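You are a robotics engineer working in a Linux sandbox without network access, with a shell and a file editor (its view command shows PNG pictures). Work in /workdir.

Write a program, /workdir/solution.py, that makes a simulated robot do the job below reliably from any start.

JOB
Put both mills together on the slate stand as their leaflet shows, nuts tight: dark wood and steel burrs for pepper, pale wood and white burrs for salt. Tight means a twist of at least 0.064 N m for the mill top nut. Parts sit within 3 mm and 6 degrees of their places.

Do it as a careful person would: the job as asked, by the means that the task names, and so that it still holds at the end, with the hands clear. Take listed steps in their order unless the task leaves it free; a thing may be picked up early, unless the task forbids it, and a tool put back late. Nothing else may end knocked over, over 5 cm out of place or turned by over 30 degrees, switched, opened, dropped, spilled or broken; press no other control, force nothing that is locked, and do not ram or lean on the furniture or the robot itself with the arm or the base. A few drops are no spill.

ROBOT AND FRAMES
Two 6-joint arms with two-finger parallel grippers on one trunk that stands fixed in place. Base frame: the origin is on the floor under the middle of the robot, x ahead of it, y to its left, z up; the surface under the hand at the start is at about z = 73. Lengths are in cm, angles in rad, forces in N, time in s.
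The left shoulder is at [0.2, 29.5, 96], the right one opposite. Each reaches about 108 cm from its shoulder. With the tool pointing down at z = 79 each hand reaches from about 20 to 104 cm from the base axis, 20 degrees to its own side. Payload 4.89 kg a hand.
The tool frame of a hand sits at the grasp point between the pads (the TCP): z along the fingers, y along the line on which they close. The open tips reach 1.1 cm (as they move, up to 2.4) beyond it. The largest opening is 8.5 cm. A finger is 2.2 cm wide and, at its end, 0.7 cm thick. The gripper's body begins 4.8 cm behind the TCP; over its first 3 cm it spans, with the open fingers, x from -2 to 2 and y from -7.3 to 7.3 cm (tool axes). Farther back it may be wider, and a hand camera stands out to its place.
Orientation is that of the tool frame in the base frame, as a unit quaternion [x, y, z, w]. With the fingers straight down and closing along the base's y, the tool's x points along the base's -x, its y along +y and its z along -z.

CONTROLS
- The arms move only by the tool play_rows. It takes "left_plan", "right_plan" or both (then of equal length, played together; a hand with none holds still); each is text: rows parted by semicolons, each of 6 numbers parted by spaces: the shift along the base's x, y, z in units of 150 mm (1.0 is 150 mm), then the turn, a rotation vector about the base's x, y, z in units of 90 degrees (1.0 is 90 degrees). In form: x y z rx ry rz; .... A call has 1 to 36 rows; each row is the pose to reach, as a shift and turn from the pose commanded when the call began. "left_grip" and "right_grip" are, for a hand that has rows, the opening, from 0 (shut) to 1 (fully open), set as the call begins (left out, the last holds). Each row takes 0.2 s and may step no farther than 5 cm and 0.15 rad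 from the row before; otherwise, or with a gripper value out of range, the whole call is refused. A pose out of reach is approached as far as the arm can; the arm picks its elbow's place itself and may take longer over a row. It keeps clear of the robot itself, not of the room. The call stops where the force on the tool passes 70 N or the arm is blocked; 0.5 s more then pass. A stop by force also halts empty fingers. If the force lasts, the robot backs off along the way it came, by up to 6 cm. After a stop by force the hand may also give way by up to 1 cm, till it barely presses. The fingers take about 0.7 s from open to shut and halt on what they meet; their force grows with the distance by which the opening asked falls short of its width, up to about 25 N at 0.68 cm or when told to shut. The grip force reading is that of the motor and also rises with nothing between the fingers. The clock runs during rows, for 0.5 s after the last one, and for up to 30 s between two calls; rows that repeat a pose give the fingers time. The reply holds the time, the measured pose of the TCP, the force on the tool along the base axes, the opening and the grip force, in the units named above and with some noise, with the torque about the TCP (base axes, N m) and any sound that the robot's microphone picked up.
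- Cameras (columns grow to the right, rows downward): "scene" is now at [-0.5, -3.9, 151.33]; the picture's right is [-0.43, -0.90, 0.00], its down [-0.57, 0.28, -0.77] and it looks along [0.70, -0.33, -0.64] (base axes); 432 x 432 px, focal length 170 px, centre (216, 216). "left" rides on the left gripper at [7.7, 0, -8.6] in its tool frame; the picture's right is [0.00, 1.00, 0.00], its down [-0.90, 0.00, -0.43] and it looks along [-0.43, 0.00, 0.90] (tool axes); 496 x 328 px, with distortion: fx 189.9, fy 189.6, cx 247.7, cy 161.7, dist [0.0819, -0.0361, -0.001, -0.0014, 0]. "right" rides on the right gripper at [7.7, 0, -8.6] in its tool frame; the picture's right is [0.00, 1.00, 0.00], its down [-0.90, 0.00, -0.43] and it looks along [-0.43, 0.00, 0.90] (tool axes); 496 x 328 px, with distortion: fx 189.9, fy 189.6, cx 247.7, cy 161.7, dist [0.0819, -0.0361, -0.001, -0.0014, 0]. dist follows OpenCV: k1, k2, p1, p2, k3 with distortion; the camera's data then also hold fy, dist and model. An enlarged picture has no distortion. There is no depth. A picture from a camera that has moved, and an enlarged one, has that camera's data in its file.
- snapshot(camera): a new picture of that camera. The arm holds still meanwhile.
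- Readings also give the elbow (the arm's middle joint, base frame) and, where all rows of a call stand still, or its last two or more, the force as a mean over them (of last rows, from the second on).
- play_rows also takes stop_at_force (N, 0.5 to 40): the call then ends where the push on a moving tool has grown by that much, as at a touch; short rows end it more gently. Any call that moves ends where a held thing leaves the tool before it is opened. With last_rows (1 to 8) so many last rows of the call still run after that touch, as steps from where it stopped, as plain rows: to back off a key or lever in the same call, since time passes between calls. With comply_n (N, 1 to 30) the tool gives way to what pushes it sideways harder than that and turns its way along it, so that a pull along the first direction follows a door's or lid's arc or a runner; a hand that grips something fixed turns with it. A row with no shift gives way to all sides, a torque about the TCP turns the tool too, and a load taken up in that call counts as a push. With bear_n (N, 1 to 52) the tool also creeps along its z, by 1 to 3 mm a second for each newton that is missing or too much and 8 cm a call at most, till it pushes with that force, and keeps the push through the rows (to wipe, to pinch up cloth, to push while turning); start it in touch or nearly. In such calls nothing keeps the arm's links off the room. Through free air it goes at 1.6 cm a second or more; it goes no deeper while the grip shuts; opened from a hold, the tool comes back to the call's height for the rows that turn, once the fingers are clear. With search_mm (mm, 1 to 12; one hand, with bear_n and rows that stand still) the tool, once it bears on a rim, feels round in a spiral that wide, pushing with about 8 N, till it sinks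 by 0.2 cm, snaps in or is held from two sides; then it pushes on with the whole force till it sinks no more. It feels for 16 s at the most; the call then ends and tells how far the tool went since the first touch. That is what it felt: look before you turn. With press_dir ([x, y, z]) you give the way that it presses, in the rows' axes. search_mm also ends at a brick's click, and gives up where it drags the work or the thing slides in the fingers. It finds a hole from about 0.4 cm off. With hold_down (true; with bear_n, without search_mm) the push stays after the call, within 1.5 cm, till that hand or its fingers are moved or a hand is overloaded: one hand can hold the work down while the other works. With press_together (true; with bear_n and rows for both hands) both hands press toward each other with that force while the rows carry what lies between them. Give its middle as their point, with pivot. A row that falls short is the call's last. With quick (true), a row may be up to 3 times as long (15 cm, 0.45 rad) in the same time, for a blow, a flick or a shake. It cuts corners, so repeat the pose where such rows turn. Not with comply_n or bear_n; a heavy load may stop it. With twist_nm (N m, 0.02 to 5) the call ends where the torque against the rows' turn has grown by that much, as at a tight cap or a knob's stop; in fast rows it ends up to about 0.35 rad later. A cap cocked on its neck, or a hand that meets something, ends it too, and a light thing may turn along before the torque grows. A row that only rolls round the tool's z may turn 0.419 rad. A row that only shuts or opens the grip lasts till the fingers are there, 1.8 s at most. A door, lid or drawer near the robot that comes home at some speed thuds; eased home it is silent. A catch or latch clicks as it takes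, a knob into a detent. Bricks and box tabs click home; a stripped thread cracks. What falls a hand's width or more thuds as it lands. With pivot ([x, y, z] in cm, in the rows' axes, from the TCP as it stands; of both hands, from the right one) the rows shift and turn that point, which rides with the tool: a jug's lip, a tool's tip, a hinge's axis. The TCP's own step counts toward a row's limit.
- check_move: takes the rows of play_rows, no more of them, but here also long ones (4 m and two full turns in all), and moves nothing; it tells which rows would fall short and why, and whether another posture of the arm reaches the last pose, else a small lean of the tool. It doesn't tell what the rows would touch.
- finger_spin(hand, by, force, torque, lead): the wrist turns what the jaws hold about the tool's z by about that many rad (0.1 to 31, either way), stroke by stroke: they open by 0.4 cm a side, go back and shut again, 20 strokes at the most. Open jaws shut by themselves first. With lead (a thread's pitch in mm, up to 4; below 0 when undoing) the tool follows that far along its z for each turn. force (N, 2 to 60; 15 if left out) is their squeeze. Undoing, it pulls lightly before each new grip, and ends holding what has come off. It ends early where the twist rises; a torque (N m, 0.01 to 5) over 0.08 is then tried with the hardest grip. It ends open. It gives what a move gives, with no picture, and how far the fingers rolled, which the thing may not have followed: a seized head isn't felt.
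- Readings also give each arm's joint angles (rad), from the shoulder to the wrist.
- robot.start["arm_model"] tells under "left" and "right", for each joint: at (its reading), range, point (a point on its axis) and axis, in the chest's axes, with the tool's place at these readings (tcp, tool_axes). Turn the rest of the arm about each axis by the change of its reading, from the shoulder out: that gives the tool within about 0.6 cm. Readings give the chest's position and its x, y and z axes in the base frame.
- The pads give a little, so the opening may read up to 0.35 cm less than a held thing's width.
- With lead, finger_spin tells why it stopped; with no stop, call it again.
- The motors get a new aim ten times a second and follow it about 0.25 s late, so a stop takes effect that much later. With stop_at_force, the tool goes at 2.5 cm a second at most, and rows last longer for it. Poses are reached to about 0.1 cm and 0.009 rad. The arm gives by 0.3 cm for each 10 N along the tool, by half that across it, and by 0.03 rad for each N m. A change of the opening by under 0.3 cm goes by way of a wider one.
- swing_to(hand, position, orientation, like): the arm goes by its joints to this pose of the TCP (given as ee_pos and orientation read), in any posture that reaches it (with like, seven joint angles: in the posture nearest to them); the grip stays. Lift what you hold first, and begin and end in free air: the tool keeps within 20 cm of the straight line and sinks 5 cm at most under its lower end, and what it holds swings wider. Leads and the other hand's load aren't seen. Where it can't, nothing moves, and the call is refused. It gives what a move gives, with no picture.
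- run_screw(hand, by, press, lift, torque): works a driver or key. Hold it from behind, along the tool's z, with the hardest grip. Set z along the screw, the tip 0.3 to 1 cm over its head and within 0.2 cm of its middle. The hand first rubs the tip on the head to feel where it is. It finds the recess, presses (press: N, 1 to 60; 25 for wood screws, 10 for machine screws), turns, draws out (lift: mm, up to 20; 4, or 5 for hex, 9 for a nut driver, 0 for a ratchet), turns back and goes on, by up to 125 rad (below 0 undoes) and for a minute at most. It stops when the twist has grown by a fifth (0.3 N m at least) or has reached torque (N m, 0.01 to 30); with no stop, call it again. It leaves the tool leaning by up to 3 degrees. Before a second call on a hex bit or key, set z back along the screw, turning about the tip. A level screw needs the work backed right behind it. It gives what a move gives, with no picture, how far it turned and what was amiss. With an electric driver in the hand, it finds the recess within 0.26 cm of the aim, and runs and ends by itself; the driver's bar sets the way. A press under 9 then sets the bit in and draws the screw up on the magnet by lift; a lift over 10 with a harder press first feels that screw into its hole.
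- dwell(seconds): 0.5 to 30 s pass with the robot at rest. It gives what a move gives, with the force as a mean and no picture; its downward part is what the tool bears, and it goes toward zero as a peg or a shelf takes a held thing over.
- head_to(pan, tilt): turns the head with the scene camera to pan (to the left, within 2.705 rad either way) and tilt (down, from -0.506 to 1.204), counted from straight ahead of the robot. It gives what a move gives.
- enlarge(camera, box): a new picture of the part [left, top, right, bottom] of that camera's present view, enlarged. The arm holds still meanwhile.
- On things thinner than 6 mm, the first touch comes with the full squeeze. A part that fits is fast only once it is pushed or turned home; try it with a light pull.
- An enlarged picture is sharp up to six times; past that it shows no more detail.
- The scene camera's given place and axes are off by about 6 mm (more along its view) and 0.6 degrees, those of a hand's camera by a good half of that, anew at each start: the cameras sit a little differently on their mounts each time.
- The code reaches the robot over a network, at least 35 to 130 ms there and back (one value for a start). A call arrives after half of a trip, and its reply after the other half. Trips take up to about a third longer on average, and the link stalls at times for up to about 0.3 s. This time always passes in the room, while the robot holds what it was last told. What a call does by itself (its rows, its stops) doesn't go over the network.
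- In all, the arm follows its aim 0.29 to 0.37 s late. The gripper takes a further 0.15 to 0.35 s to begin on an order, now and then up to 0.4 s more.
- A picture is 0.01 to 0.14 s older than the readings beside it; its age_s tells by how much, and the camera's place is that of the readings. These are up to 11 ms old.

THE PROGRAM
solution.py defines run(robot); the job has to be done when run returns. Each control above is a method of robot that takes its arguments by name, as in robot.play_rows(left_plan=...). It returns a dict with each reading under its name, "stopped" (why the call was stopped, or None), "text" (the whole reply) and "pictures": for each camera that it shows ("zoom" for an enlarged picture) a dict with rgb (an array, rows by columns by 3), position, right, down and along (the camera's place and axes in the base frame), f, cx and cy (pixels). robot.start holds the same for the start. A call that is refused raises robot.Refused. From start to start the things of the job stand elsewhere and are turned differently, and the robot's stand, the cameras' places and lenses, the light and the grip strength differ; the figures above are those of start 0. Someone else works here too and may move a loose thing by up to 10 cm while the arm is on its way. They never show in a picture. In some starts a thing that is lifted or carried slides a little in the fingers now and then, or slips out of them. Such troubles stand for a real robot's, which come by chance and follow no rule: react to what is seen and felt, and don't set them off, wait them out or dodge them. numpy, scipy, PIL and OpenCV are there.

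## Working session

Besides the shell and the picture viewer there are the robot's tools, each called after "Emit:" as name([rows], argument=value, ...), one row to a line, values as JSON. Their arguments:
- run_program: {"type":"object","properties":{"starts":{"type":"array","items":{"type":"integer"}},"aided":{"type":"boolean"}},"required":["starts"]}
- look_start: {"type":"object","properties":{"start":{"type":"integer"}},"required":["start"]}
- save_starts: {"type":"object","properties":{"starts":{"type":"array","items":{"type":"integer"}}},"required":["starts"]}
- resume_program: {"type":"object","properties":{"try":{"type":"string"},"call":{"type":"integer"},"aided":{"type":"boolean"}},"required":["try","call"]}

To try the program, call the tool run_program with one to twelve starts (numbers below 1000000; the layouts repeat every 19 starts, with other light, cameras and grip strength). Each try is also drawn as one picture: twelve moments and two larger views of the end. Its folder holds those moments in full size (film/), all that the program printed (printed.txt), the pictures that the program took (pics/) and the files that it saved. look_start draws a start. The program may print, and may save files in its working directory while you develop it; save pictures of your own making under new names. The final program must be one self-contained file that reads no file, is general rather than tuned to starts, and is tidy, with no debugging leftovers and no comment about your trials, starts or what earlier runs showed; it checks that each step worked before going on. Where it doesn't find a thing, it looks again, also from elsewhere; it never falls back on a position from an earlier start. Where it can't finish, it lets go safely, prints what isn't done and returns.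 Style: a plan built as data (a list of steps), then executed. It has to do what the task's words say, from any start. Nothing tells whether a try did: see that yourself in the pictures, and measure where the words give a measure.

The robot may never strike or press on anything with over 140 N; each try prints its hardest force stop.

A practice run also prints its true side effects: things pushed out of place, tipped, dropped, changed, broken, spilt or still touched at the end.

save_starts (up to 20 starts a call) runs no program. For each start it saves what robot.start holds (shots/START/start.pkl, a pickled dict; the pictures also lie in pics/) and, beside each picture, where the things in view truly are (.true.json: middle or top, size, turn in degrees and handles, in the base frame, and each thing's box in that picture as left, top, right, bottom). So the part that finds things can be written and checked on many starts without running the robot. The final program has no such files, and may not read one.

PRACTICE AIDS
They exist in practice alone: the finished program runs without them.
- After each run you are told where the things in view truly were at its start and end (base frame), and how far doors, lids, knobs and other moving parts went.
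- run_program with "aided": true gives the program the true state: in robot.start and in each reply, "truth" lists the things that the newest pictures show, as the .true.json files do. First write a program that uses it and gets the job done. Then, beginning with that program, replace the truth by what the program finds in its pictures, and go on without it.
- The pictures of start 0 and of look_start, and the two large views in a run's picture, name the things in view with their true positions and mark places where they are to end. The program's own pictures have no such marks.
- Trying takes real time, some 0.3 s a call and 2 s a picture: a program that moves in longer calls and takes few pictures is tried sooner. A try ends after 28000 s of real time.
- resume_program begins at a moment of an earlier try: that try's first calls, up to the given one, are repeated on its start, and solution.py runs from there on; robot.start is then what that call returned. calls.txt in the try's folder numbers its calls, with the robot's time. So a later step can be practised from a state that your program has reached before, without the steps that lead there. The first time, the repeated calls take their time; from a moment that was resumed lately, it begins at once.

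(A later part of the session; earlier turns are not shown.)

```bash
cd /workdir && cat src/g_job.py
```

```text
# ---------------------------------------------------------------- the job

MILLS = {  # the boss of each, and its parts in the leaflet's order
    "pepper": (-1, [FOOT_RING, STEEL_SHAFT, STEEL_RING, BURR_SPRING, DARK_BODY, TOP_BEARING, DARK_HEAD, TOP_NUT]),
    "salt": (1, [FOOT_RING, WHITE_SHAFT, WHITE_RING, BURR_SPRING, PALE_BODY, TOP_BEARING, PALE_HEAD, TOP_NUT]),
}
LEFT_PARK = np.array([40.0, 52.0, 108.0])
TILES = [[u, v, u + 156, v + 103] for v in (0, 85) for u in (22, 170, 318)]
# Two sets of poses (x, y, z, and yaw and tilt in degrees) from which the whole table is seen.
OVERVIEW = [(42, -30, 111, 0, 0), (60, -30, 111, 0, 0), (78, -30, 111, 0, -10), (78, -2, 111, 0, -10),
            (60, -2, 111, 0, 0), (42, -2, 111, 0, 0)]
CROSS_VIEW = [(38, -16, 107, 0, 8), (50, -42, 107, -80, 0), (80, -40, 108, -60, -8), (74, -16, 107, 0, 0),
              (74, 8, 107, 70, 0), (48, 8, 107, 85, 0)]
ROUNDS = [(OVERVIEW, 0.9), (CROSS_VIEW, 0.8), (OVERVIEW, 0.6)]  # with the least merit that is worth a close look
NUDGES = [(0, 0), (0.18, 0), (-0.18, 0), (0, 0.15), (0, -0.15), (0.36, 0), (-0.36, 0)]  # where a part does not enter
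TWIST = 0.1      # N m
ATTEMPTS = 14    # at one step
PATIENCE = 3600  # s for the whole job


class Job:
    def __init__(self, robot):
        self.robot = robot
        self.hand = Hand(robot)
        self.bench = Bench(MILLS.values())
        self.chance = np.random.default_rng(0)
        self.troubles = 0      # in the present step
        self.last_seen = None  # the part that was last looked at from nearby

    # ------------------------------------------------ moving and looking

    def travel(self, goal):
        hand = self.hand
        for corner in route(hand.pose, goal, hand.width, self.bench.solids(), hand.load):
            hand.move(corner)

    def tour(self, point, size, wishes, subjects=()):
        """Visit poses that show a point; things at the places of the subjects are not taken to hide it."""
        hand, things = self.hand, self.bench.solids()
        bearing = np.arctan2(*(point - SHOULDER)[1::-1]) + min(0.2 * self.troubles, 0.6) * self.chance.uniform(-1, 1)
        wishes = [(bearing + rad(yaw), rad(elevation), distance) for yaw, elevation, distance in wishes]
        blinds = [thing for thing in things if all(flat_distance(thing.origin, s.origin) > 0.5 for s in subjects)]
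        poses = sorted(viewpoints(point, size, wishes, things, blinds, hand.width), key=lambda pose: pose[3])
        if poses and hand.pose[3] > (poses[0][3] + poses[-1][3]) / 2:
            poses.reverse()
        for pose in poses:
            self.travel(pose)
            yield

    def close_ups(self, thing, elevation, border, subjects=()):
        """Pictures of a thing from nearby, from one side and then from another."""
        point, size = thing.middle, thing.shape.size
        for _ in self.tour(point, size, [(yaw, elevation, 18 + size) for yaw in (40, -40)], [thing, *subjects]):
            yield self.hand.picture(point, size + border)

    def examine(self, part):
        self.bench.inspect(part, list(self.close_ups(part, 52, 2.2)))
        self.last_seen = part

    def open_wide(self):
        """Rise above the mills and open the fingers, so that they hide little."""
        hand = self.hand
        hand.move(shifted(hand.pose, UP * max(TABLE + ROD_TIP + 8 - hand.place[2], 0)))
        hand.grip(8.5)

    def photograph_table(self, stations):
        self.open_wide()
        pictures = []
        for x, y, z, yaw, tilt in stations:
            self.travel(np.array([x, y, z, rad(yaw), rad(tilt)]))
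            pictures += [self.hand.enlarge(box) for box in TILES]
        return pictures

    def photograph_around(self, point):
        self.open_wide()
        point = np.r_[point[:2], TABLE + 1]
        return [self.hand.picture(point, 13) for _ in self.tour(point, 3, [(-55, 62, 38), (0, 88, 38), (55, 62, 38)])]

    def measure_stand(self):
        """Take the stand's exact place; while it is bare, also the error of the camera's mount."""
        hand, bench, stand = self.hand, self.bench, self.bench.stand
        wishes = [(-80, 64, 20), (-35, 48, 38), (0, 85, 29), (25, 48, 20), (80, 64, 20)]
        views = self.tour(stand.at(z=BOSS_TOP), 5, wishes, [stand])
        if any(bench.fitted.values()):
            pictures = [hand.picture(stand.at(z=STAND_TOP), 10) for _ in views]
            stand.put(*refine(STAND, stand.origin, stand.frame, pictures, FLAT + [swing(UP, 8)], 0.45, 0.15)[:2], True)
        else:
            hand.mount = bench.calibrate([(hand.picture(bench.boss(side), 3), side) for _ in views for side in bench.fitted])

    def search(self, pictures, least):
        """Bring what is known into line with new pictures, and look closely at what they leave in doubt."""
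        bench = self.bench
        if bench.gone(bench.stand, pictures) and bench.find_stand(pictures):
            self.measure_stand()
        for thing in bench.holders + bench.loose:
            if bench.gone(thing, pictures):
                thing.lose()
        bench.find_holders(pictures)
        for batch in bench.propose(pictures, least, self.troubles > 0):
            for part, worth in sorted(batch, key=lambda entry: entry[0].origin[1]):
                if self.troubles or worth < 1.2 or part.axis[2] < 0.99 or part.origin[2] > TABLE + 1:
                    self.examine(part)

    def find(self, kind, side):
        """Look for lost parts of a kind: round their last places, then over the whole table.

        Returns a part that turns out to have fallen into its place."""
        bench = self.bench
        parts = [part for part in bench.loose if part.kind is kind]
        for part in parts:
            if not part.sure and part.origin is not None:
                place = part.middle
                self.search(self.photograph_around(place), 0.8)
                if not part.sure and flat_distance(place, bench.boss(side)) < 3 and self.seated(part, side):
                    return part
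        for number, (stations, least) in enumerate(ROUNDS):
            if (any if number else all)(part.sure for part in parts):
                return None
            self.search(self.photograph_table(stations), least)
        if not any(part.sure for part in parts):
            raise Lost(f"the {kind.name} is nowhere to be seen")

    def seated(self, part, side):
        """Whether a part is in its place on a mill. If it is only near that place, this is noted in the part."""
        bench, kind, shape = self.bench, part.kind, part.shape
        seat, pictures = Thing(shape, bench.boss(side, kind.seat), bench.stand.frame, kind), []
        for picture in self.close_ups(seat, 42, 1.5, [bench.stand]):
            pictures.append(picture)
            ways = [slide(UP)] if shape.speckled else [slide(UP), slide(picture.axes[:, 0])]
            origin, _, score = refine(shape, seat.origin, seat.frame, pictures, ways, 0.9, 0.15, 0.03)
            print("dbg glance", kind.name, (origin - seat.origin).round(2), round(score, 2))
            if score > 0.18 if shape.speckled else score > 0.36 and np.abs(origin - seat.origin).max() < 0.2:
                return True
        if shape.speckled:
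            return False
        origin, frame, _ = refine(shape, seat.origin + 0.3 * UP, seat.frame, pictures, SPACE, (0.4, 0.4, 0.8), 0.2, 0.03)
        origin, frame, score = refine(shape, origin, frame, pictures, all_ways(shape, frame), 0.16, 0.08, 0.015)
        miss = Thing(shape, origin, frame).middle - seat.middle
        print("dbg seated", kind.name, miss.round(2), round(score, 2), round(np.degrees(angle_between(frame[:, 2], UP)), 1))
        if score < 0.26:
            return False
        if np.hypot(*miss[:2]) < 0.35 and abs(miss[2]) < 0.25 and angle_between(frame[:, 2], UP) < rad(7):
            return True
        part.put(origin, frame, exact=True)
        self.last_seen = part
        return False

    # ------------------------------------------------ taking and putting

    def best(self, options, ending):
        """The grasp that costs least together with its ending. After troubles, others get their chance."""
        least, chosen = np.inf, None
        for grasp in sorted(options, key=lambda grasp: grasp.cost):
            if grasp.cost < least:
                total = grasp.cost + ending(grasp)[0] + self.chance.uniform(0, 0.3 * max(self.troubles - 1, 0))
                least, chosen = (total, grasp) if total < least else (least, chosen)
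        return chosen

    def choose(self, kind, seat):
        """A grasp with which a part of this kind can go to its seat; failing that, one that helps toward it.

        Returns the grasp and whether it is of the first sort."""
        bench = self.bench
        parts = [part for part in bench.loose if part.sure and part.kind is kind]
        parts = [part for part in parts if bench.on_mill(part)] or parts
        covers = [other for part in parts for other in bench.standing_on(part)]
        options = [grasp for part in parts if not bench.standing_on(part) for grasp in grasps(part, bench.solids())]
        direct = [grasp for grasp in options if abs(pitch_of(grasp.load)) < (rad(2) if kind is TOP_NUT else STEEPEST)
                  and (kind.shape is not SHAFT or grasp.part.axis[2] > 0.9 or at_rest(kind, grasp.part.frame))]
        grasp = self.best(direct, lambda grasp: entries(grasp.load, seat, bench.stand, bench.solids([grasp.part])))
        if grasp:
            return grasp, True
        if not options:
            others = covers or [other for part in parts for other in in_the_way(part, bench)]
            options = [grasp for other in others for grasp in grasps(other, bench.solids())]
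        grasp = self.best(options, lambda grasp: parking(grasp.load, grasp.part.middle, bench.stand, bench.solids([grasp.part])))
        if not grasp:
            for part in parts:
                part.lose()
            raise Stuck(f"the fingers cannot get at the {kind.name}")
        return grasp, False

    def take(self, grasp):
        hand, bench, part, kind = self.hand, self.bench, grasp.part, grasp.part.kind
        self.travel(shifted(grasp.pose, BACK * grasp.back))
        hand.grip(kind.width + GAPE)
        exact, origin = part.exact, part.origin
        part.lose()
        if part is not self.last_seen:
            origin = bench.sighted(part, [hand.picture(part.middle, part.shape.size + 1.5)], 0.3 if exact else 0.7)
            if origin is None:
                raise Stuck(f"the {kind.name} is no longer where it was")
        if not exact:
            grasp.pose, part.origin = shifted(grasp.pose, origin - part.origin), origin
        self.last_seen = None
        near = shifted(grasp.pose, 0.6 * grasp.back)
        if hand.feel(near, 6, 0.5):
            raise Stuck(f"something is in the way to the {kind.name}")
        hand.aim(near)
        hand.feel(grasp.pose, 6, 0.2)
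        hand.grip(kind.width - (0.4 if kind is BURR_SPRING else 0.7))
        if not hand.holds(kind):
            part.origin = None
            raise Stuck(f"the fingers missed the {kind.name}")
        hand.load = Thing(part.shape, (part.origin - hand.place) @ hand.frame * (1, 0, 1), hand.frame.T @ part.frame, kind)
        hand.part = part
        rise = TABLE + ROD_TIP + 1 - part.origin[2] if bench.on_mill(part) else LIFT
        if hand.feel(shifted(grasp.pose, rise * UP), 12, 0.5):
            hand.grip(kind.width + GAPE)
            raise Stuck(f"the {kind.name} does not come up")

    def follow_slide(self):
        """See whether the load, which hangs upright, has slid down in the fingers."""
        hand, held = self.hand, self.hand.carried()
        if not held.shape.speckled:
            picture = hand.picture(held.middle, held.shape.size + 0.8)
            origin, _, score = refine(held.shape, held.origin - 0.3 * UP, held.frame, [picture], [slide(UP)], 0.7, 0.1, 0.02)
            print("dbg slide", held.kind.name, round(origin[2] - held.origin[2], 2), round(score, 2))
            if score > 0.25 and origin[2] < held.origin[2] - 0.2:
                hand.load.origin = (origin - hand.place) @ hand.frame

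    def let_go(self):
        hand = self.hand
        hand.grip(hand.width + GAPE)
        hand.move(shifted(hand.pose, LIFT * UP))

    def set_down(self):
        """Put the held part on a free spot of the table, and see how it has come to rest."""
        hand = self.hand
        near = hand.place + min(4 * self.troubles, 12) * heading(self.chance.uniform(0, 2 * np.pi))
        cost, pose = parking(hand.load, near, self.bench.stand, self.bench.solids())
        if not np.isfinite(cost):
            raise Stuck(f"there is no room to put the {hand.load.kind.name} down")
        self.travel(shifted(pose, LIFT * UP))
        hand.feel(pose, 4)
        part, held = hand.part, hand.carried()
        self.let_go()
        frame = min(attitudes(part.shape, part.kind.leans), key=lambda frame: angle_between(frame[:, 2], held.axis))
        part.put(resting(part.shape, frame, np.r_[held.at(z=part.shape.hub)[:2], TABLE]), frame)
        self.examine(part)

    def insert(self, side):
        """Lower the held part onto its mill, as far as the fingers can take it."""
        hand, bench = self.hand, self.bench
        kind, seat = hand.load.kind, bench.boss(side, hand.load.kind.seat)
        _, poses = entries(hand.load, seat, bench.stand, bench.solids())
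        if not len(poses):
            raise Stuck(f"there is no room to put the {kind.name} on")
        mouth = TABLE + (BOSS_TOP, FOOT_RING.seat + FOOT.height, ROD_TIP)[min(len(bench.fitted[side]), 2)] - seat[2]
        rises = (poses[:, :3] + frames_of(poses) @ hand.load.origin - seat)[:, 2]
        yaw = np.inf
        for nudge, (low, rise) in itertools.product(NUDGES[:3 if kind.shape is SHAFT else None], zip(poses, rises)):
            if abs(low[3] - yaw) > 0.45:
                self.travel(shifted(low, UP * (mouth + 2 - rise)))
            if low[3] == poses[0, 3]:
                self.follow_slide()
            yaw, tilt = low[3:]
            spot = seat + turn(UP, yaw) @ (*nudge, 0)
            above, goal = (poses_at(spot + UP * height, hand.load.origin, yaw, tilt)[0]
                           for height in (mouth + 0.5, rise if rise > 0.1 else -0.25))
            hand.move(above)
            hand.aim(above, hand.load.origin)
            touched = hand.feel(goal, *((3, 0.08) if kind is TOP_NUT else (5, 0.2)))
            left = hand.carried().origin[2] - seat[2]
            print("ins", kind.name, side, "rise", round(rise, 2), "left", round(left, 2), touched, np.degrees(low[3:]).round(), nudge)
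            if not touched or left < max(kind.fall, 0.45) or kind is TOP_NUT:  # lifting a nut would draw its shaft out
                return
            hand.feel(shifted(hand.pose, UP * (above[2] - hand.place[2])), 12, 0.5)
        hand.move(shifted(above, 1.6 * UP))
        raise Stuck(f"the {kind.name} does not go on")

    def loosen(self, nut, side):
        """Come down round a nut that is on its rod but not home, and turn it back a little."""
        hand = self.hand
        pose = np.r_[self.bench.boss(side)[:2], nut.origin[2] + TOP_NUT.reach + tip_reach(TOP_NUT.width), 0, 0]
        self.travel(shifted(pose, LIFT * UP))
        hand.grip(TOP_NUT.width + GAPE)
        nut.lose()
        hand.feel(pose, 6)
        hand.read(self.robot.finger_spin(hand="right", by=-5, force=25, lead=-1.0))

    def screw(self, side):
        """Turn down the nut between the fingers, keeping it over its boss. Tells whether it has become tight."""
        hand = self.hand
        hand.load = None
        place = self.bench.boss(side, TOP_NUT.seat + 0.6 + tip_reach(TOP_NUT.width))
        for _ in range(5):
            hand.read(self.robot.finger_spin(hand="right", by=25, force=25, torque=TWIST, lead=1.0))
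            if hand.stopped:
                return "twist" in hand.stopped
            hand.aim(np.r_[place, hand.pose[3], 0], 1.5 * UP)
        return False

    # ------------------------------------------------ the steps; each tells whether it is done

    def park_left_hand(self):
        place = np.array(self.hand.reply["left_ee_pos"], float)
        count = int(np.linalg.norm(LEFT_PARK - place) / 3) + 2
        rows = [row((LEFT_PARK - place) * min(k / count, 1)) for k in range(1, count + 3)]
        self.hand.read(self.robot.play_rows(left_plan="; ".join(rows)))
        return np.linalg.norm(self.hand.reply["left_ee_pos"] - LEFT_PARK) < 3

    def survey(self):
        bench = self.bench
        bench.stand.lose()
        pictures = self.photograph_table(OVERVIEW)
        bench.find_room(pictures)
        if not (bench.find_stand(pictures) or bench.find_stand(self.photograph_table(CROSS_VIEW))):
            raise Stuck("the stand is not to be seen")
        self.measure_stand()
        for picture in pictures:
            picture.remount(self.hand.mount)
        bench.find_room(pictures)
        self.search(pictures, 0.9)
        return True

    def fit(self, side, kind):
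        bench, hand = self.bench, self.hand
        if hand.load:
            self.set_down()
        part = self.find(kind, side)
        if part:
            if kind is not TOP_NUT:
                return bench.add(part, side)
            part.put(bench.boss(side, kind.seat), PLAIN)
        started = [part for part in bench.loose if part.sure and part.kind is kind is TOP_NUT and part.axis[2] > 0.9
                   and flat_distance(part.origin, bench.boss(side)) < 0.45]
        if started:
            part = started[0]
            self.loosen(part, side)
        else:
            grasp, direct = self.choose(kind, bench.boss(side, kind.seat))
            part = grasp.part
            if grasp.cost > 2.3 and not part.exact:
                self.examine(part)
                return False
            self.take(grasp)
            if not direct:
                return False
            self.insert(side)
        tight = kind is not TOP_NUT or self.screw(side)
        part.origin, part.frame = bench.boss(side, kind.seat), PLAIN
        bench.fitted[side].append(kind)
        try:
            self.let_go()
            seated = self.seated(part, side)
        finally:
            bench.fitted[side].pop()
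        if seated and tight:
            return bench.add(part, side)
        raise Stuck(f"the {kind.name} is not {'tight' if seated else 'in its place'}")

    def clear_hands(self):
        hand = self.hand
        if hand.load and self.troubles:
            hand.feel(shifted(hand.pose, (TABLE - hand.place[2]) * UP), 4)
            self.let_go()
        elif hand.load:
            self.set_down()
        self.travel(HOME)
        return True

    def perform(self, step):
        """Try a step until it is done. After a trouble, an empty hand first opens and backs off."""
        self.troubles, shaken = 0, False
        for _ in range(ATTEMPTS):
            try:
                if shaken and not self.hand.load:
                    self.let_go()
                shaken = False
                if step.action(self, *step.arguments):
                    return
            except (Stuck, self.robot.Refused) as trouble:
                print(f"Trying again: {trouble}.")
                self.troubles, shaken = self.troubles + 1, True
            if self.hand.time > PATIENCE:
                break
        raise Lost("it did not work after many tries")


@dataclass
class Step:
    what: str
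    action: object
    arguments: tuple = ()


def make_plan():
    plan = [Step("move the left hand aside", Job.park_left_hand), Step("find the stand and the parts", Job.survey)]
    for layer in range(8):
        plan += [Step(f"fit the {kinds[layer].name} of the {mill} mill", Job.fit, (side, kinds[layer]))
                 for mill, (side, kinds) in MILLS.items()]
    return plan + [Step("take the hand away", Job.clear_hands)]


def run(robot):
    job, plan = Job(robot), make_plan()
    for number, step in enumerate(plan):
        try:
            job.perform(step)
        except Lost as trouble:
            print(f"Could not {step.what}: {trouble}.")
            print("Not done:", "; ".join(undone.what for undone in plan[number:]))
            with contextlib.suppress(Lost):
                job.perform(plan[-1])
            return
    print("Both mills are together and their nuts are tight.")
```

```bash
cd /workdir && cat src/a_base.py src/b_shapes.py
```

```text
"""Put the pepper mill and the salt mill together on their slate stand.

Lengths are in cm and angles in rad, in the robot's base frame.
"""
import contextlib
import copy
import itertools
from dataclasses import dataclass

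import cv2
import numpy as np
from scipy.optimize import least_squares
from scipy.spatial.transform import Rotation

TABLE = 73.0
UP = np.array([0.0, 0.0, 1.0])
rad = np.radians


class Stuck(Exception):
    """A step cannot go on as planned."""


class Lost(Exception):
    """Trying again would not help."""


def turn(axis, angle):
    return Rotation.from_rotvec(np.asarray(axis, float) * angle).as_matrix()


def unit(v):
    return v / (np.linalg.norm(v, axis=-1, keepdims=True) + 1e-12)


def heading(yaw):
    return np.array([np.cos(yaw), np.sin(yaw), 0.0])


def wrap(angle, period=2 * np.pi):
    return (angle + period / 2) % period - period / 2


def angle_between(a, b):
    return float(np.arccos(np.clip(unit(a) @ unit(b), -1, 1)))


def flat_distance(a, b):
    return float(np.hypot(a[0] - b[0], a[1] - b[1]))


def grid(*axes):
    return np.stack(np.meshgrid(*axes, indexing="ij"), -1).reshape(-1, len(axes))


# ---------------------------------------------------------------- shapes

class Turned:
    """A part with an axis. Its outline has rows (radius, height, edge strength) and runs
    outward along the bottom, up the outside and back over the top."""

    CELL = 0.02
    speckled = False

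    def __init__(self, *outline, barrels=None, hub=None):
        rows = np.array(outline, float)
        self.r, self.z, self.strength = rows.T
        self.radius, self.height = self.r.max(), self.z.max()
        self.hub = hub or self.height / 2  # the height at which it is easiest to spot
        self.size = max(self.radius, self.height / 2)
        self.views = {}
        self.barrels = barrels or [(self.radius, 0, self.height)]
        self.side = np.roll(rows[:, :2], -1, 0) - rows[:, :2]
        self.normal = unit(self.side[:, ::-1] * [1, -1])
        outer = (np.maximum(self.normal[:, 0], np.roll(self.normal[:, 0], 1)) > 0.05) & (self.z > 0)
        self.against_ground = np.where(outer, 1.0, self.strength)
        solid = np.zeros((int(self.height / self.CELL) + 9, int(self.radius / self.CELL) + 5), np.uint8)
        corners = np.round(rows[:, :2] / self.CELL).astype(np.int32) + [0, 4]
        cv2.fillPoly(solid, [corners], 1)
        self.solid = cv2.erode(solid, np.ones((5, 5), np.uint8)).astype(bool)

    def _frame(self, origin, frame, eye):
        """Axes with z along the part and x toward the eye, and the eye in these axes."""
        axis = frame[:, 2]
        offset = eye - origin
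        across = unit(offset - (offset @ axis) * axis + 1e-6 * frame[:, 0])
        axes = np.array([across, axis[[1, 2, 0]] * across[[2, 0, 1]] - axis[[2, 0, 1]] * across[[1, 2, 0]], axis])
        return axes, axes @ offset

    def _unhidden(self, points, eye):
        reach = np.hypot(2 * self.radius, self.height)
        steps = 0.05 + reach * np.linspace(0, 1, 36) ** 1.6
        probe = points[:, None] + unit(eye - points)[:, None] * steps[:, None]
        row = np.clip(probe[..., 2] / self.CELL + 4.5, 0, self.solid.shape[0] - 1).astype(int)
        col = np.clip(np.hypot(probe[..., 0], probe[..., 1]) / self.CELL + 0.5, 0, self.solid.shape[1] - 1).astype(int)
        return ~self.solid[row, col].any(1)

    def _facing(self, cos, eye):
        return self.normal[:, :1] * (eye[0] * cos - self.r[:, None]) + self.normal[:, 1:] * (eye[2] - self.z[:, None])

    def edges(self, origin, frame, eye, count=40):
        """The rims and the silhouette as the eye sees them: points, length vectors and strengths."""
        axes, eye = self._frame(origin, frame, eye)
        view = round(np.arctan2(eye[0], eye[2]) * 50), round(np.log(np.linalg.norm(eye)) * 8), count
        if view not in self.views:
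            eye = np.exp(view[1] / 8) * turn((0, 1, 0), view[0] / 50)[:, 2]
            self.views[view] = [np.float32(values) for values in self._edges(eye, count)]
        points, along, strengths = self.views[view]
        return origin + points @ axes, along @ axes, strengths

    def _edges(self, eye, count):
        phi = (np.arange(count) + 0.5) * 2 * np.pi / count
        front = self._facing(np.cos(phi), eye) > 0
        before = np.roll(front, 1, 0)
        strength = np.where(front != before, self.against_ground[:, None], self.strength[:, None] * front)
        strength[self.r == 0] = 0
        i, k = np.nonzero(strength)
        points = [np.c_[self.r[i] * np.cos(phi[k]), self.r[i] * np.sin(phi[k]), self.z[i]]]
        along = [np.c_[-np.sin(phi[k]), np.cos(phi[k]), 0 * k] * (self.r[i] * 2 * np.pi / count)[:, None]]
        strengths = [strength[i, k]]
        for j, ((nr, nz), (dr, dz)) in enumerate(zip(self.normal, self.side)):
            if nr < 0.05:
                continue
            cos = (self.r[j] - nz * (eye[2] - self.z[j]) / nr) / max(eye[0], 1e-6)
            if abs(cos) < 1:
                n = int(np.ceil(np.hypot(dr, dz) * count / 12))
                share = (np.arange(n) + 0.5) / n
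                for sin in np.sqrt(1 - cos ** 2) * np.array([1, -1]):
                    r = self.r[j] + dr * share
                    points.append(np.c_[r * cos, r * sin, self.z[j] + dz * share])
                    along.append(np.tile(np.array([dr * cos, dr * sin, dz]) / n, (n, 1)))
                    strengths.append(np.ones(n))
        points, along, strengths = map(np.concatenate, (points, along, strengths))
        seen = self._unhidden(points, eye)
        return points[seen], along[seen], strengths[seen]

    def surface(self, origin, frame, eye, count=24):
        """Points of the faces that the eye sees, with their normals and the areas they show."""
        axes, eye = self._frame(origin, frame, eye)
        phi = (np.arange(count) + 0.5) * 2 * np.pi / count
        length = np.linalg.norm(self.side, axis=1)
        pieces = np.ceil(length / 0.4).astype(int)
        j = np.repeat(np.arange(len(pieces)), pieces)
        share = np.concatenate([(np.arange(n) + 0.5) / n for n in pieces])
        r, z = self.r[j] + self.side[j, 0] * share, self.z[j] + self.side[j, 1] * share
        ring = np.c_[np.cos(phi), np.sin(phi), 0 * phi]
        points = (r[:, None, None] * ring + z[:, None, None] * UP).reshape(-1, 3)
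        normals = (self.normal[j, 0, None, None] * ring + self.normal[j, 1, None, None] * UP).reshape(-1, 3)
        area = np.repeat(r * length[j] / pieces[j], count) * (normals * unit(eye - points)).sum(1)
        seen = (area > 0) & self._unhidden(points, eye)
        return origin + points[seen] @ axes, normals[seen] @ axes, area[seen]

    def distance(self, points):
        """From points in the part's own axes to the barrels (radius, bottom, top) that enclose it."""
        out, gaps = np.hypot(points[..., 0], points[..., 1]), []
        for radius, low, high in self.barrels:
            a, b = out - radius, np.abs(points[..., 2] - (low + high) / 2) - (high - low) / 2
            gaps.append(np.hypot(a.clip(0), b.clip(0)) + np.maximum(a, b).clip(None, 0))
        return np.min(gaps, 0)

    def hull(self, shrink=0.0):
        """Points all over these barrels."""
        points = []
        for radius, low, high in self.barrels:
            angles = np.linspace(0, 2 * np.pi, int(4 + 4 * radius), endpoint=False)
            for z in np.linspace(low + shrink, high - shrink, int(2 + (high - low) / 1.5)):
                points += [max(radius - shrink, 0) * heading(a) + z * UP for a in angles]
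        return np.array(points)

    def drop(self, axis):
        """How far the part reaches below the middle of its bottom when its axis points this way."""
        return float(np.max(self.r * np.hypot(axis[0], axis[1]) - self.z * axis[2]))


class Coil(Turned):
    """A spring. It has no clean edges, so it is known by speckle inside its outline and calm outside."""

    speckled = True

    def __init__(self, radius, height):
        super().__init__((0, 0, 0), (radius, 0, 0), (radius, height, 0), (0, height, 0))
        self.layers = [(Turned((0, 0, 0), (radius + grow, 0, 0), (radius + grow, height + 2 * grow, 0),
                               (0, height + 2 * grow, 0)), grow, share)
                       for grow, share in ((-0.32, 0.3), (-0.12, 0.7), (0.16, -0.6), (0.34, -0.4))]
        for layer, _, _ in self.layers:
            layer.against_ground[:] = 1

    def _edges(self, eye, count):
        outlines = []
        for layer, grow, share in self.layers:
            points, along, _ = layer._edges(eye + grow * UP, count)
            strength = share * (2 * np.pi * self.radius + 2 * self.height) / np.linalg.norm(along, axis=1).sum()
            outlines.append((points - grow * UP, along, np.full(len(points), strength)))
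        return tuple(map(np.concatenate, zip(*outlines)))


class Outline:
    """Straight edges, as chains of corners in the thing's own axes, and the blocks (lists of planes) it fills."""

    speckled = False

    def __init__(self, *chains, blocks=(), step=0.4):
        points, along = [], []
        for chain in chains:
            for a, b in itertools.pairwise(np.array(chain, float)):
                n = int(np.ceil(np.linalg.norm(b - a) / step))
                points.append(a + np.outer((np.arange(n) + 0.5) / n, b - a))
                along.append(np.tile((b - a) / n, (n, 1)))
        self.points, self.along = np.concatenate(points), np.concatenate(along)
        self.blocks = [np.array(planes, float) for planes in blocks]
        self.radius, self.height = np.hypot(*self.points[:, :2].T).max(), self.points[:, 2].max()

    def edges(self, origin, frame, eye, count=None):
        return origin + self.points @ frame.T, self.along @ frame.T, np.ones(len(self.points))

    def hull(self):
        return np.r_[self.points, self.points * (1, 1, 0)]

    def distance(self, points):
        return np.min([(points @ planes[:, :3].T - planes[:, 3]).max(-1) for planes in self.blocks], 0)


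def box(length, width, height, x=0.0):
    return [(1, 0, 0, x + length / 2), (-1, 0, 0, length / 2 - x), (0, 1, 0, width / 2), (0, -1, 0, width / 2),
            (0, 0, 1, height)]


def rectangle(length, width, z=0.0, x=0.0):
    return [(x + a * length / 2, b * width / 2, z) for a, b in ((1, 1), (-1, 1), (-1, -1), (1, -1), (1, 1))]


def circle(radius, z=0.0, x=0.0):
    return [(x + radius * np.cos(a), radius * np.sin(a), z) for a in np.linspace(0, 2 * np.pi, 33)]


FOOT = Turned((1.6, 0, 1), (2.5, 0, 0.5), (2.5, 1.55, 1), (1.87, 1.55, 1), (1.85, 1.0, 0.4), (0.68, 1.0, 1),
              (0.66, 0.8, 1), (1.55, 0.8, 0.4))
SHAFT = Turned((0, 0, 0), (0.45, 0, 0), (0.45, 1.0, 0), (1.0, 1.0, 0.3), (0.63, 2.1, 0.6), (0.3, 2.1, 0.3),
               (0.3, 13.1, 0), (0.15, 13.3, 0), (0, 13.3, 0),
               barrels=[(0.55, 0, 1), (1, 1, 2.1), (0.3, 2.1, 13.3)], hub=1.5)
CONE = Turned((0, 0, 0), (0.45, 0, 0), (0.45, 1.0, 0), (1.0, 1.0, 0.3), (0.63, 2.1, 0.6), (0, 2.1, 0))  # the shaft's end
RING = Turned((1.3, 0, 1), (1.8, 0, 0.5), (1.8, 1.2, 1), (1.2, 1.2, 1), (1.1, 0.6, 0))
SPRING = Coil(0.57, 2.2)
BODY = Turned((1.9, 0, 1), (2.5, 0, 0.5), (2.5, 1.0, 0), (2.15, 1.5, 0), (2.38, 2.2, 0), (2.15, 3.4, 0), (2.0, 4.5, 0),
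              (2.15, 5.8, 0), (2.38, 7.0, 0), (2.38, 7.6, 1), (1.35, 7.6, 1), (1.3, 1.0, 0.5), (1.9, 1.0, 0.3))
BEARING = Turned((0.65, 0, 0.6), (1.22, 0, 0.6), (1.22, 0.8, 0.3), (1.6, 0.8, 0.6), (1.6, 1.7, 0.7), (0.35, 1.7, 1),
                 (0.35, 0.4, 0.3))
HEAD = Turned((1.7, 0, 1), (2.15, 0, 0.5), (2.1, 0.5, 0), (2.43, 1.4, 0), (2.35, 2.3, 0), (1.8, 3.0, 0),
              (1.25, 3.4, 0.4), (0.35, 3.4, 1), (0.35, 1.4, 0.5), (0.7, 1.0, 0.4), (1.7, 1.0, 0.3))
NUT = Turned((0.33, 0, 1), (0.97, 0, 0.5), (0.97, 1.25, 0), (0.7, 1.5, 0), (0, 1.6, 0), (0, 1.0, 0), (0.3, 1.0, 0))


BOSS_X, STAND_TOP, BOSS_TOP, HOLDER_TOP, HOLE_X = 4.6, 2.4, 3.2, 1.6, 3.5
SOCKET = Outline(rectangle(0.88, 0.88), step=0.11)
BOSS = Outline(rectangle(0.88, 0.88), circle(1.42), step=0.22)
STAND_PLAN = Outline(rectangle(18.4, 9.6), *(circle(1.5, 0, x)[::-1] for x in (-BOSS_X, BOSS_X)))
STAND = Outline(rectangle(18.36, 9.56, STAND_TOP - 0.05),
                blocks=[box(18.4, 9.6, STAND_TOP), box(3, 3, BOSS_TOP, BOSS_X), box(3, 3, BOSS_TOP, -BOSS_X)])
BARE_STAND = Outline(rectangle(18.36, 9.56, STAND_TOP - 0.05), *(circle(1.45, BOSS_TOP, x) for x in (-BOSS_X, BOSS_X)))
HOLDER_PLAN = Outline(rectangle(15, 4))
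HOLDER = Outline(rectangle(15, 4, HOLDER_TOP), blocks=[box(15, 4, HOLDER_TOP), box(0.6, 0.6, 3, -HOLE_X)])
LEAFLET_PLAN = Outline([(0, -21, 0), (0, 21, 0)], [(0, 27, 0), (0, 21.3, 0)], [(0, -21.3, 0), (0, -27, 0)])
LEAFLET = Outline([(12, -21, 21.5), (0, -21, 0.58), (0, 21, 0.58), (12, 21, 21.5)], step=0.8,
                  blocks=[[(-0.867, 0, 0.498, 0.4), (-1, 0, 0, 0.1), (0, 1, 0, 21.1), (0, -1, 0, 21.1), (0, 0, 1, 27),
                           (1, 0, 0, 30)]])
WALL = Outline([(-25, 0, 0), (25, 0, 0)], blocks=[[(0, 1, 0, 0.05)]])
```

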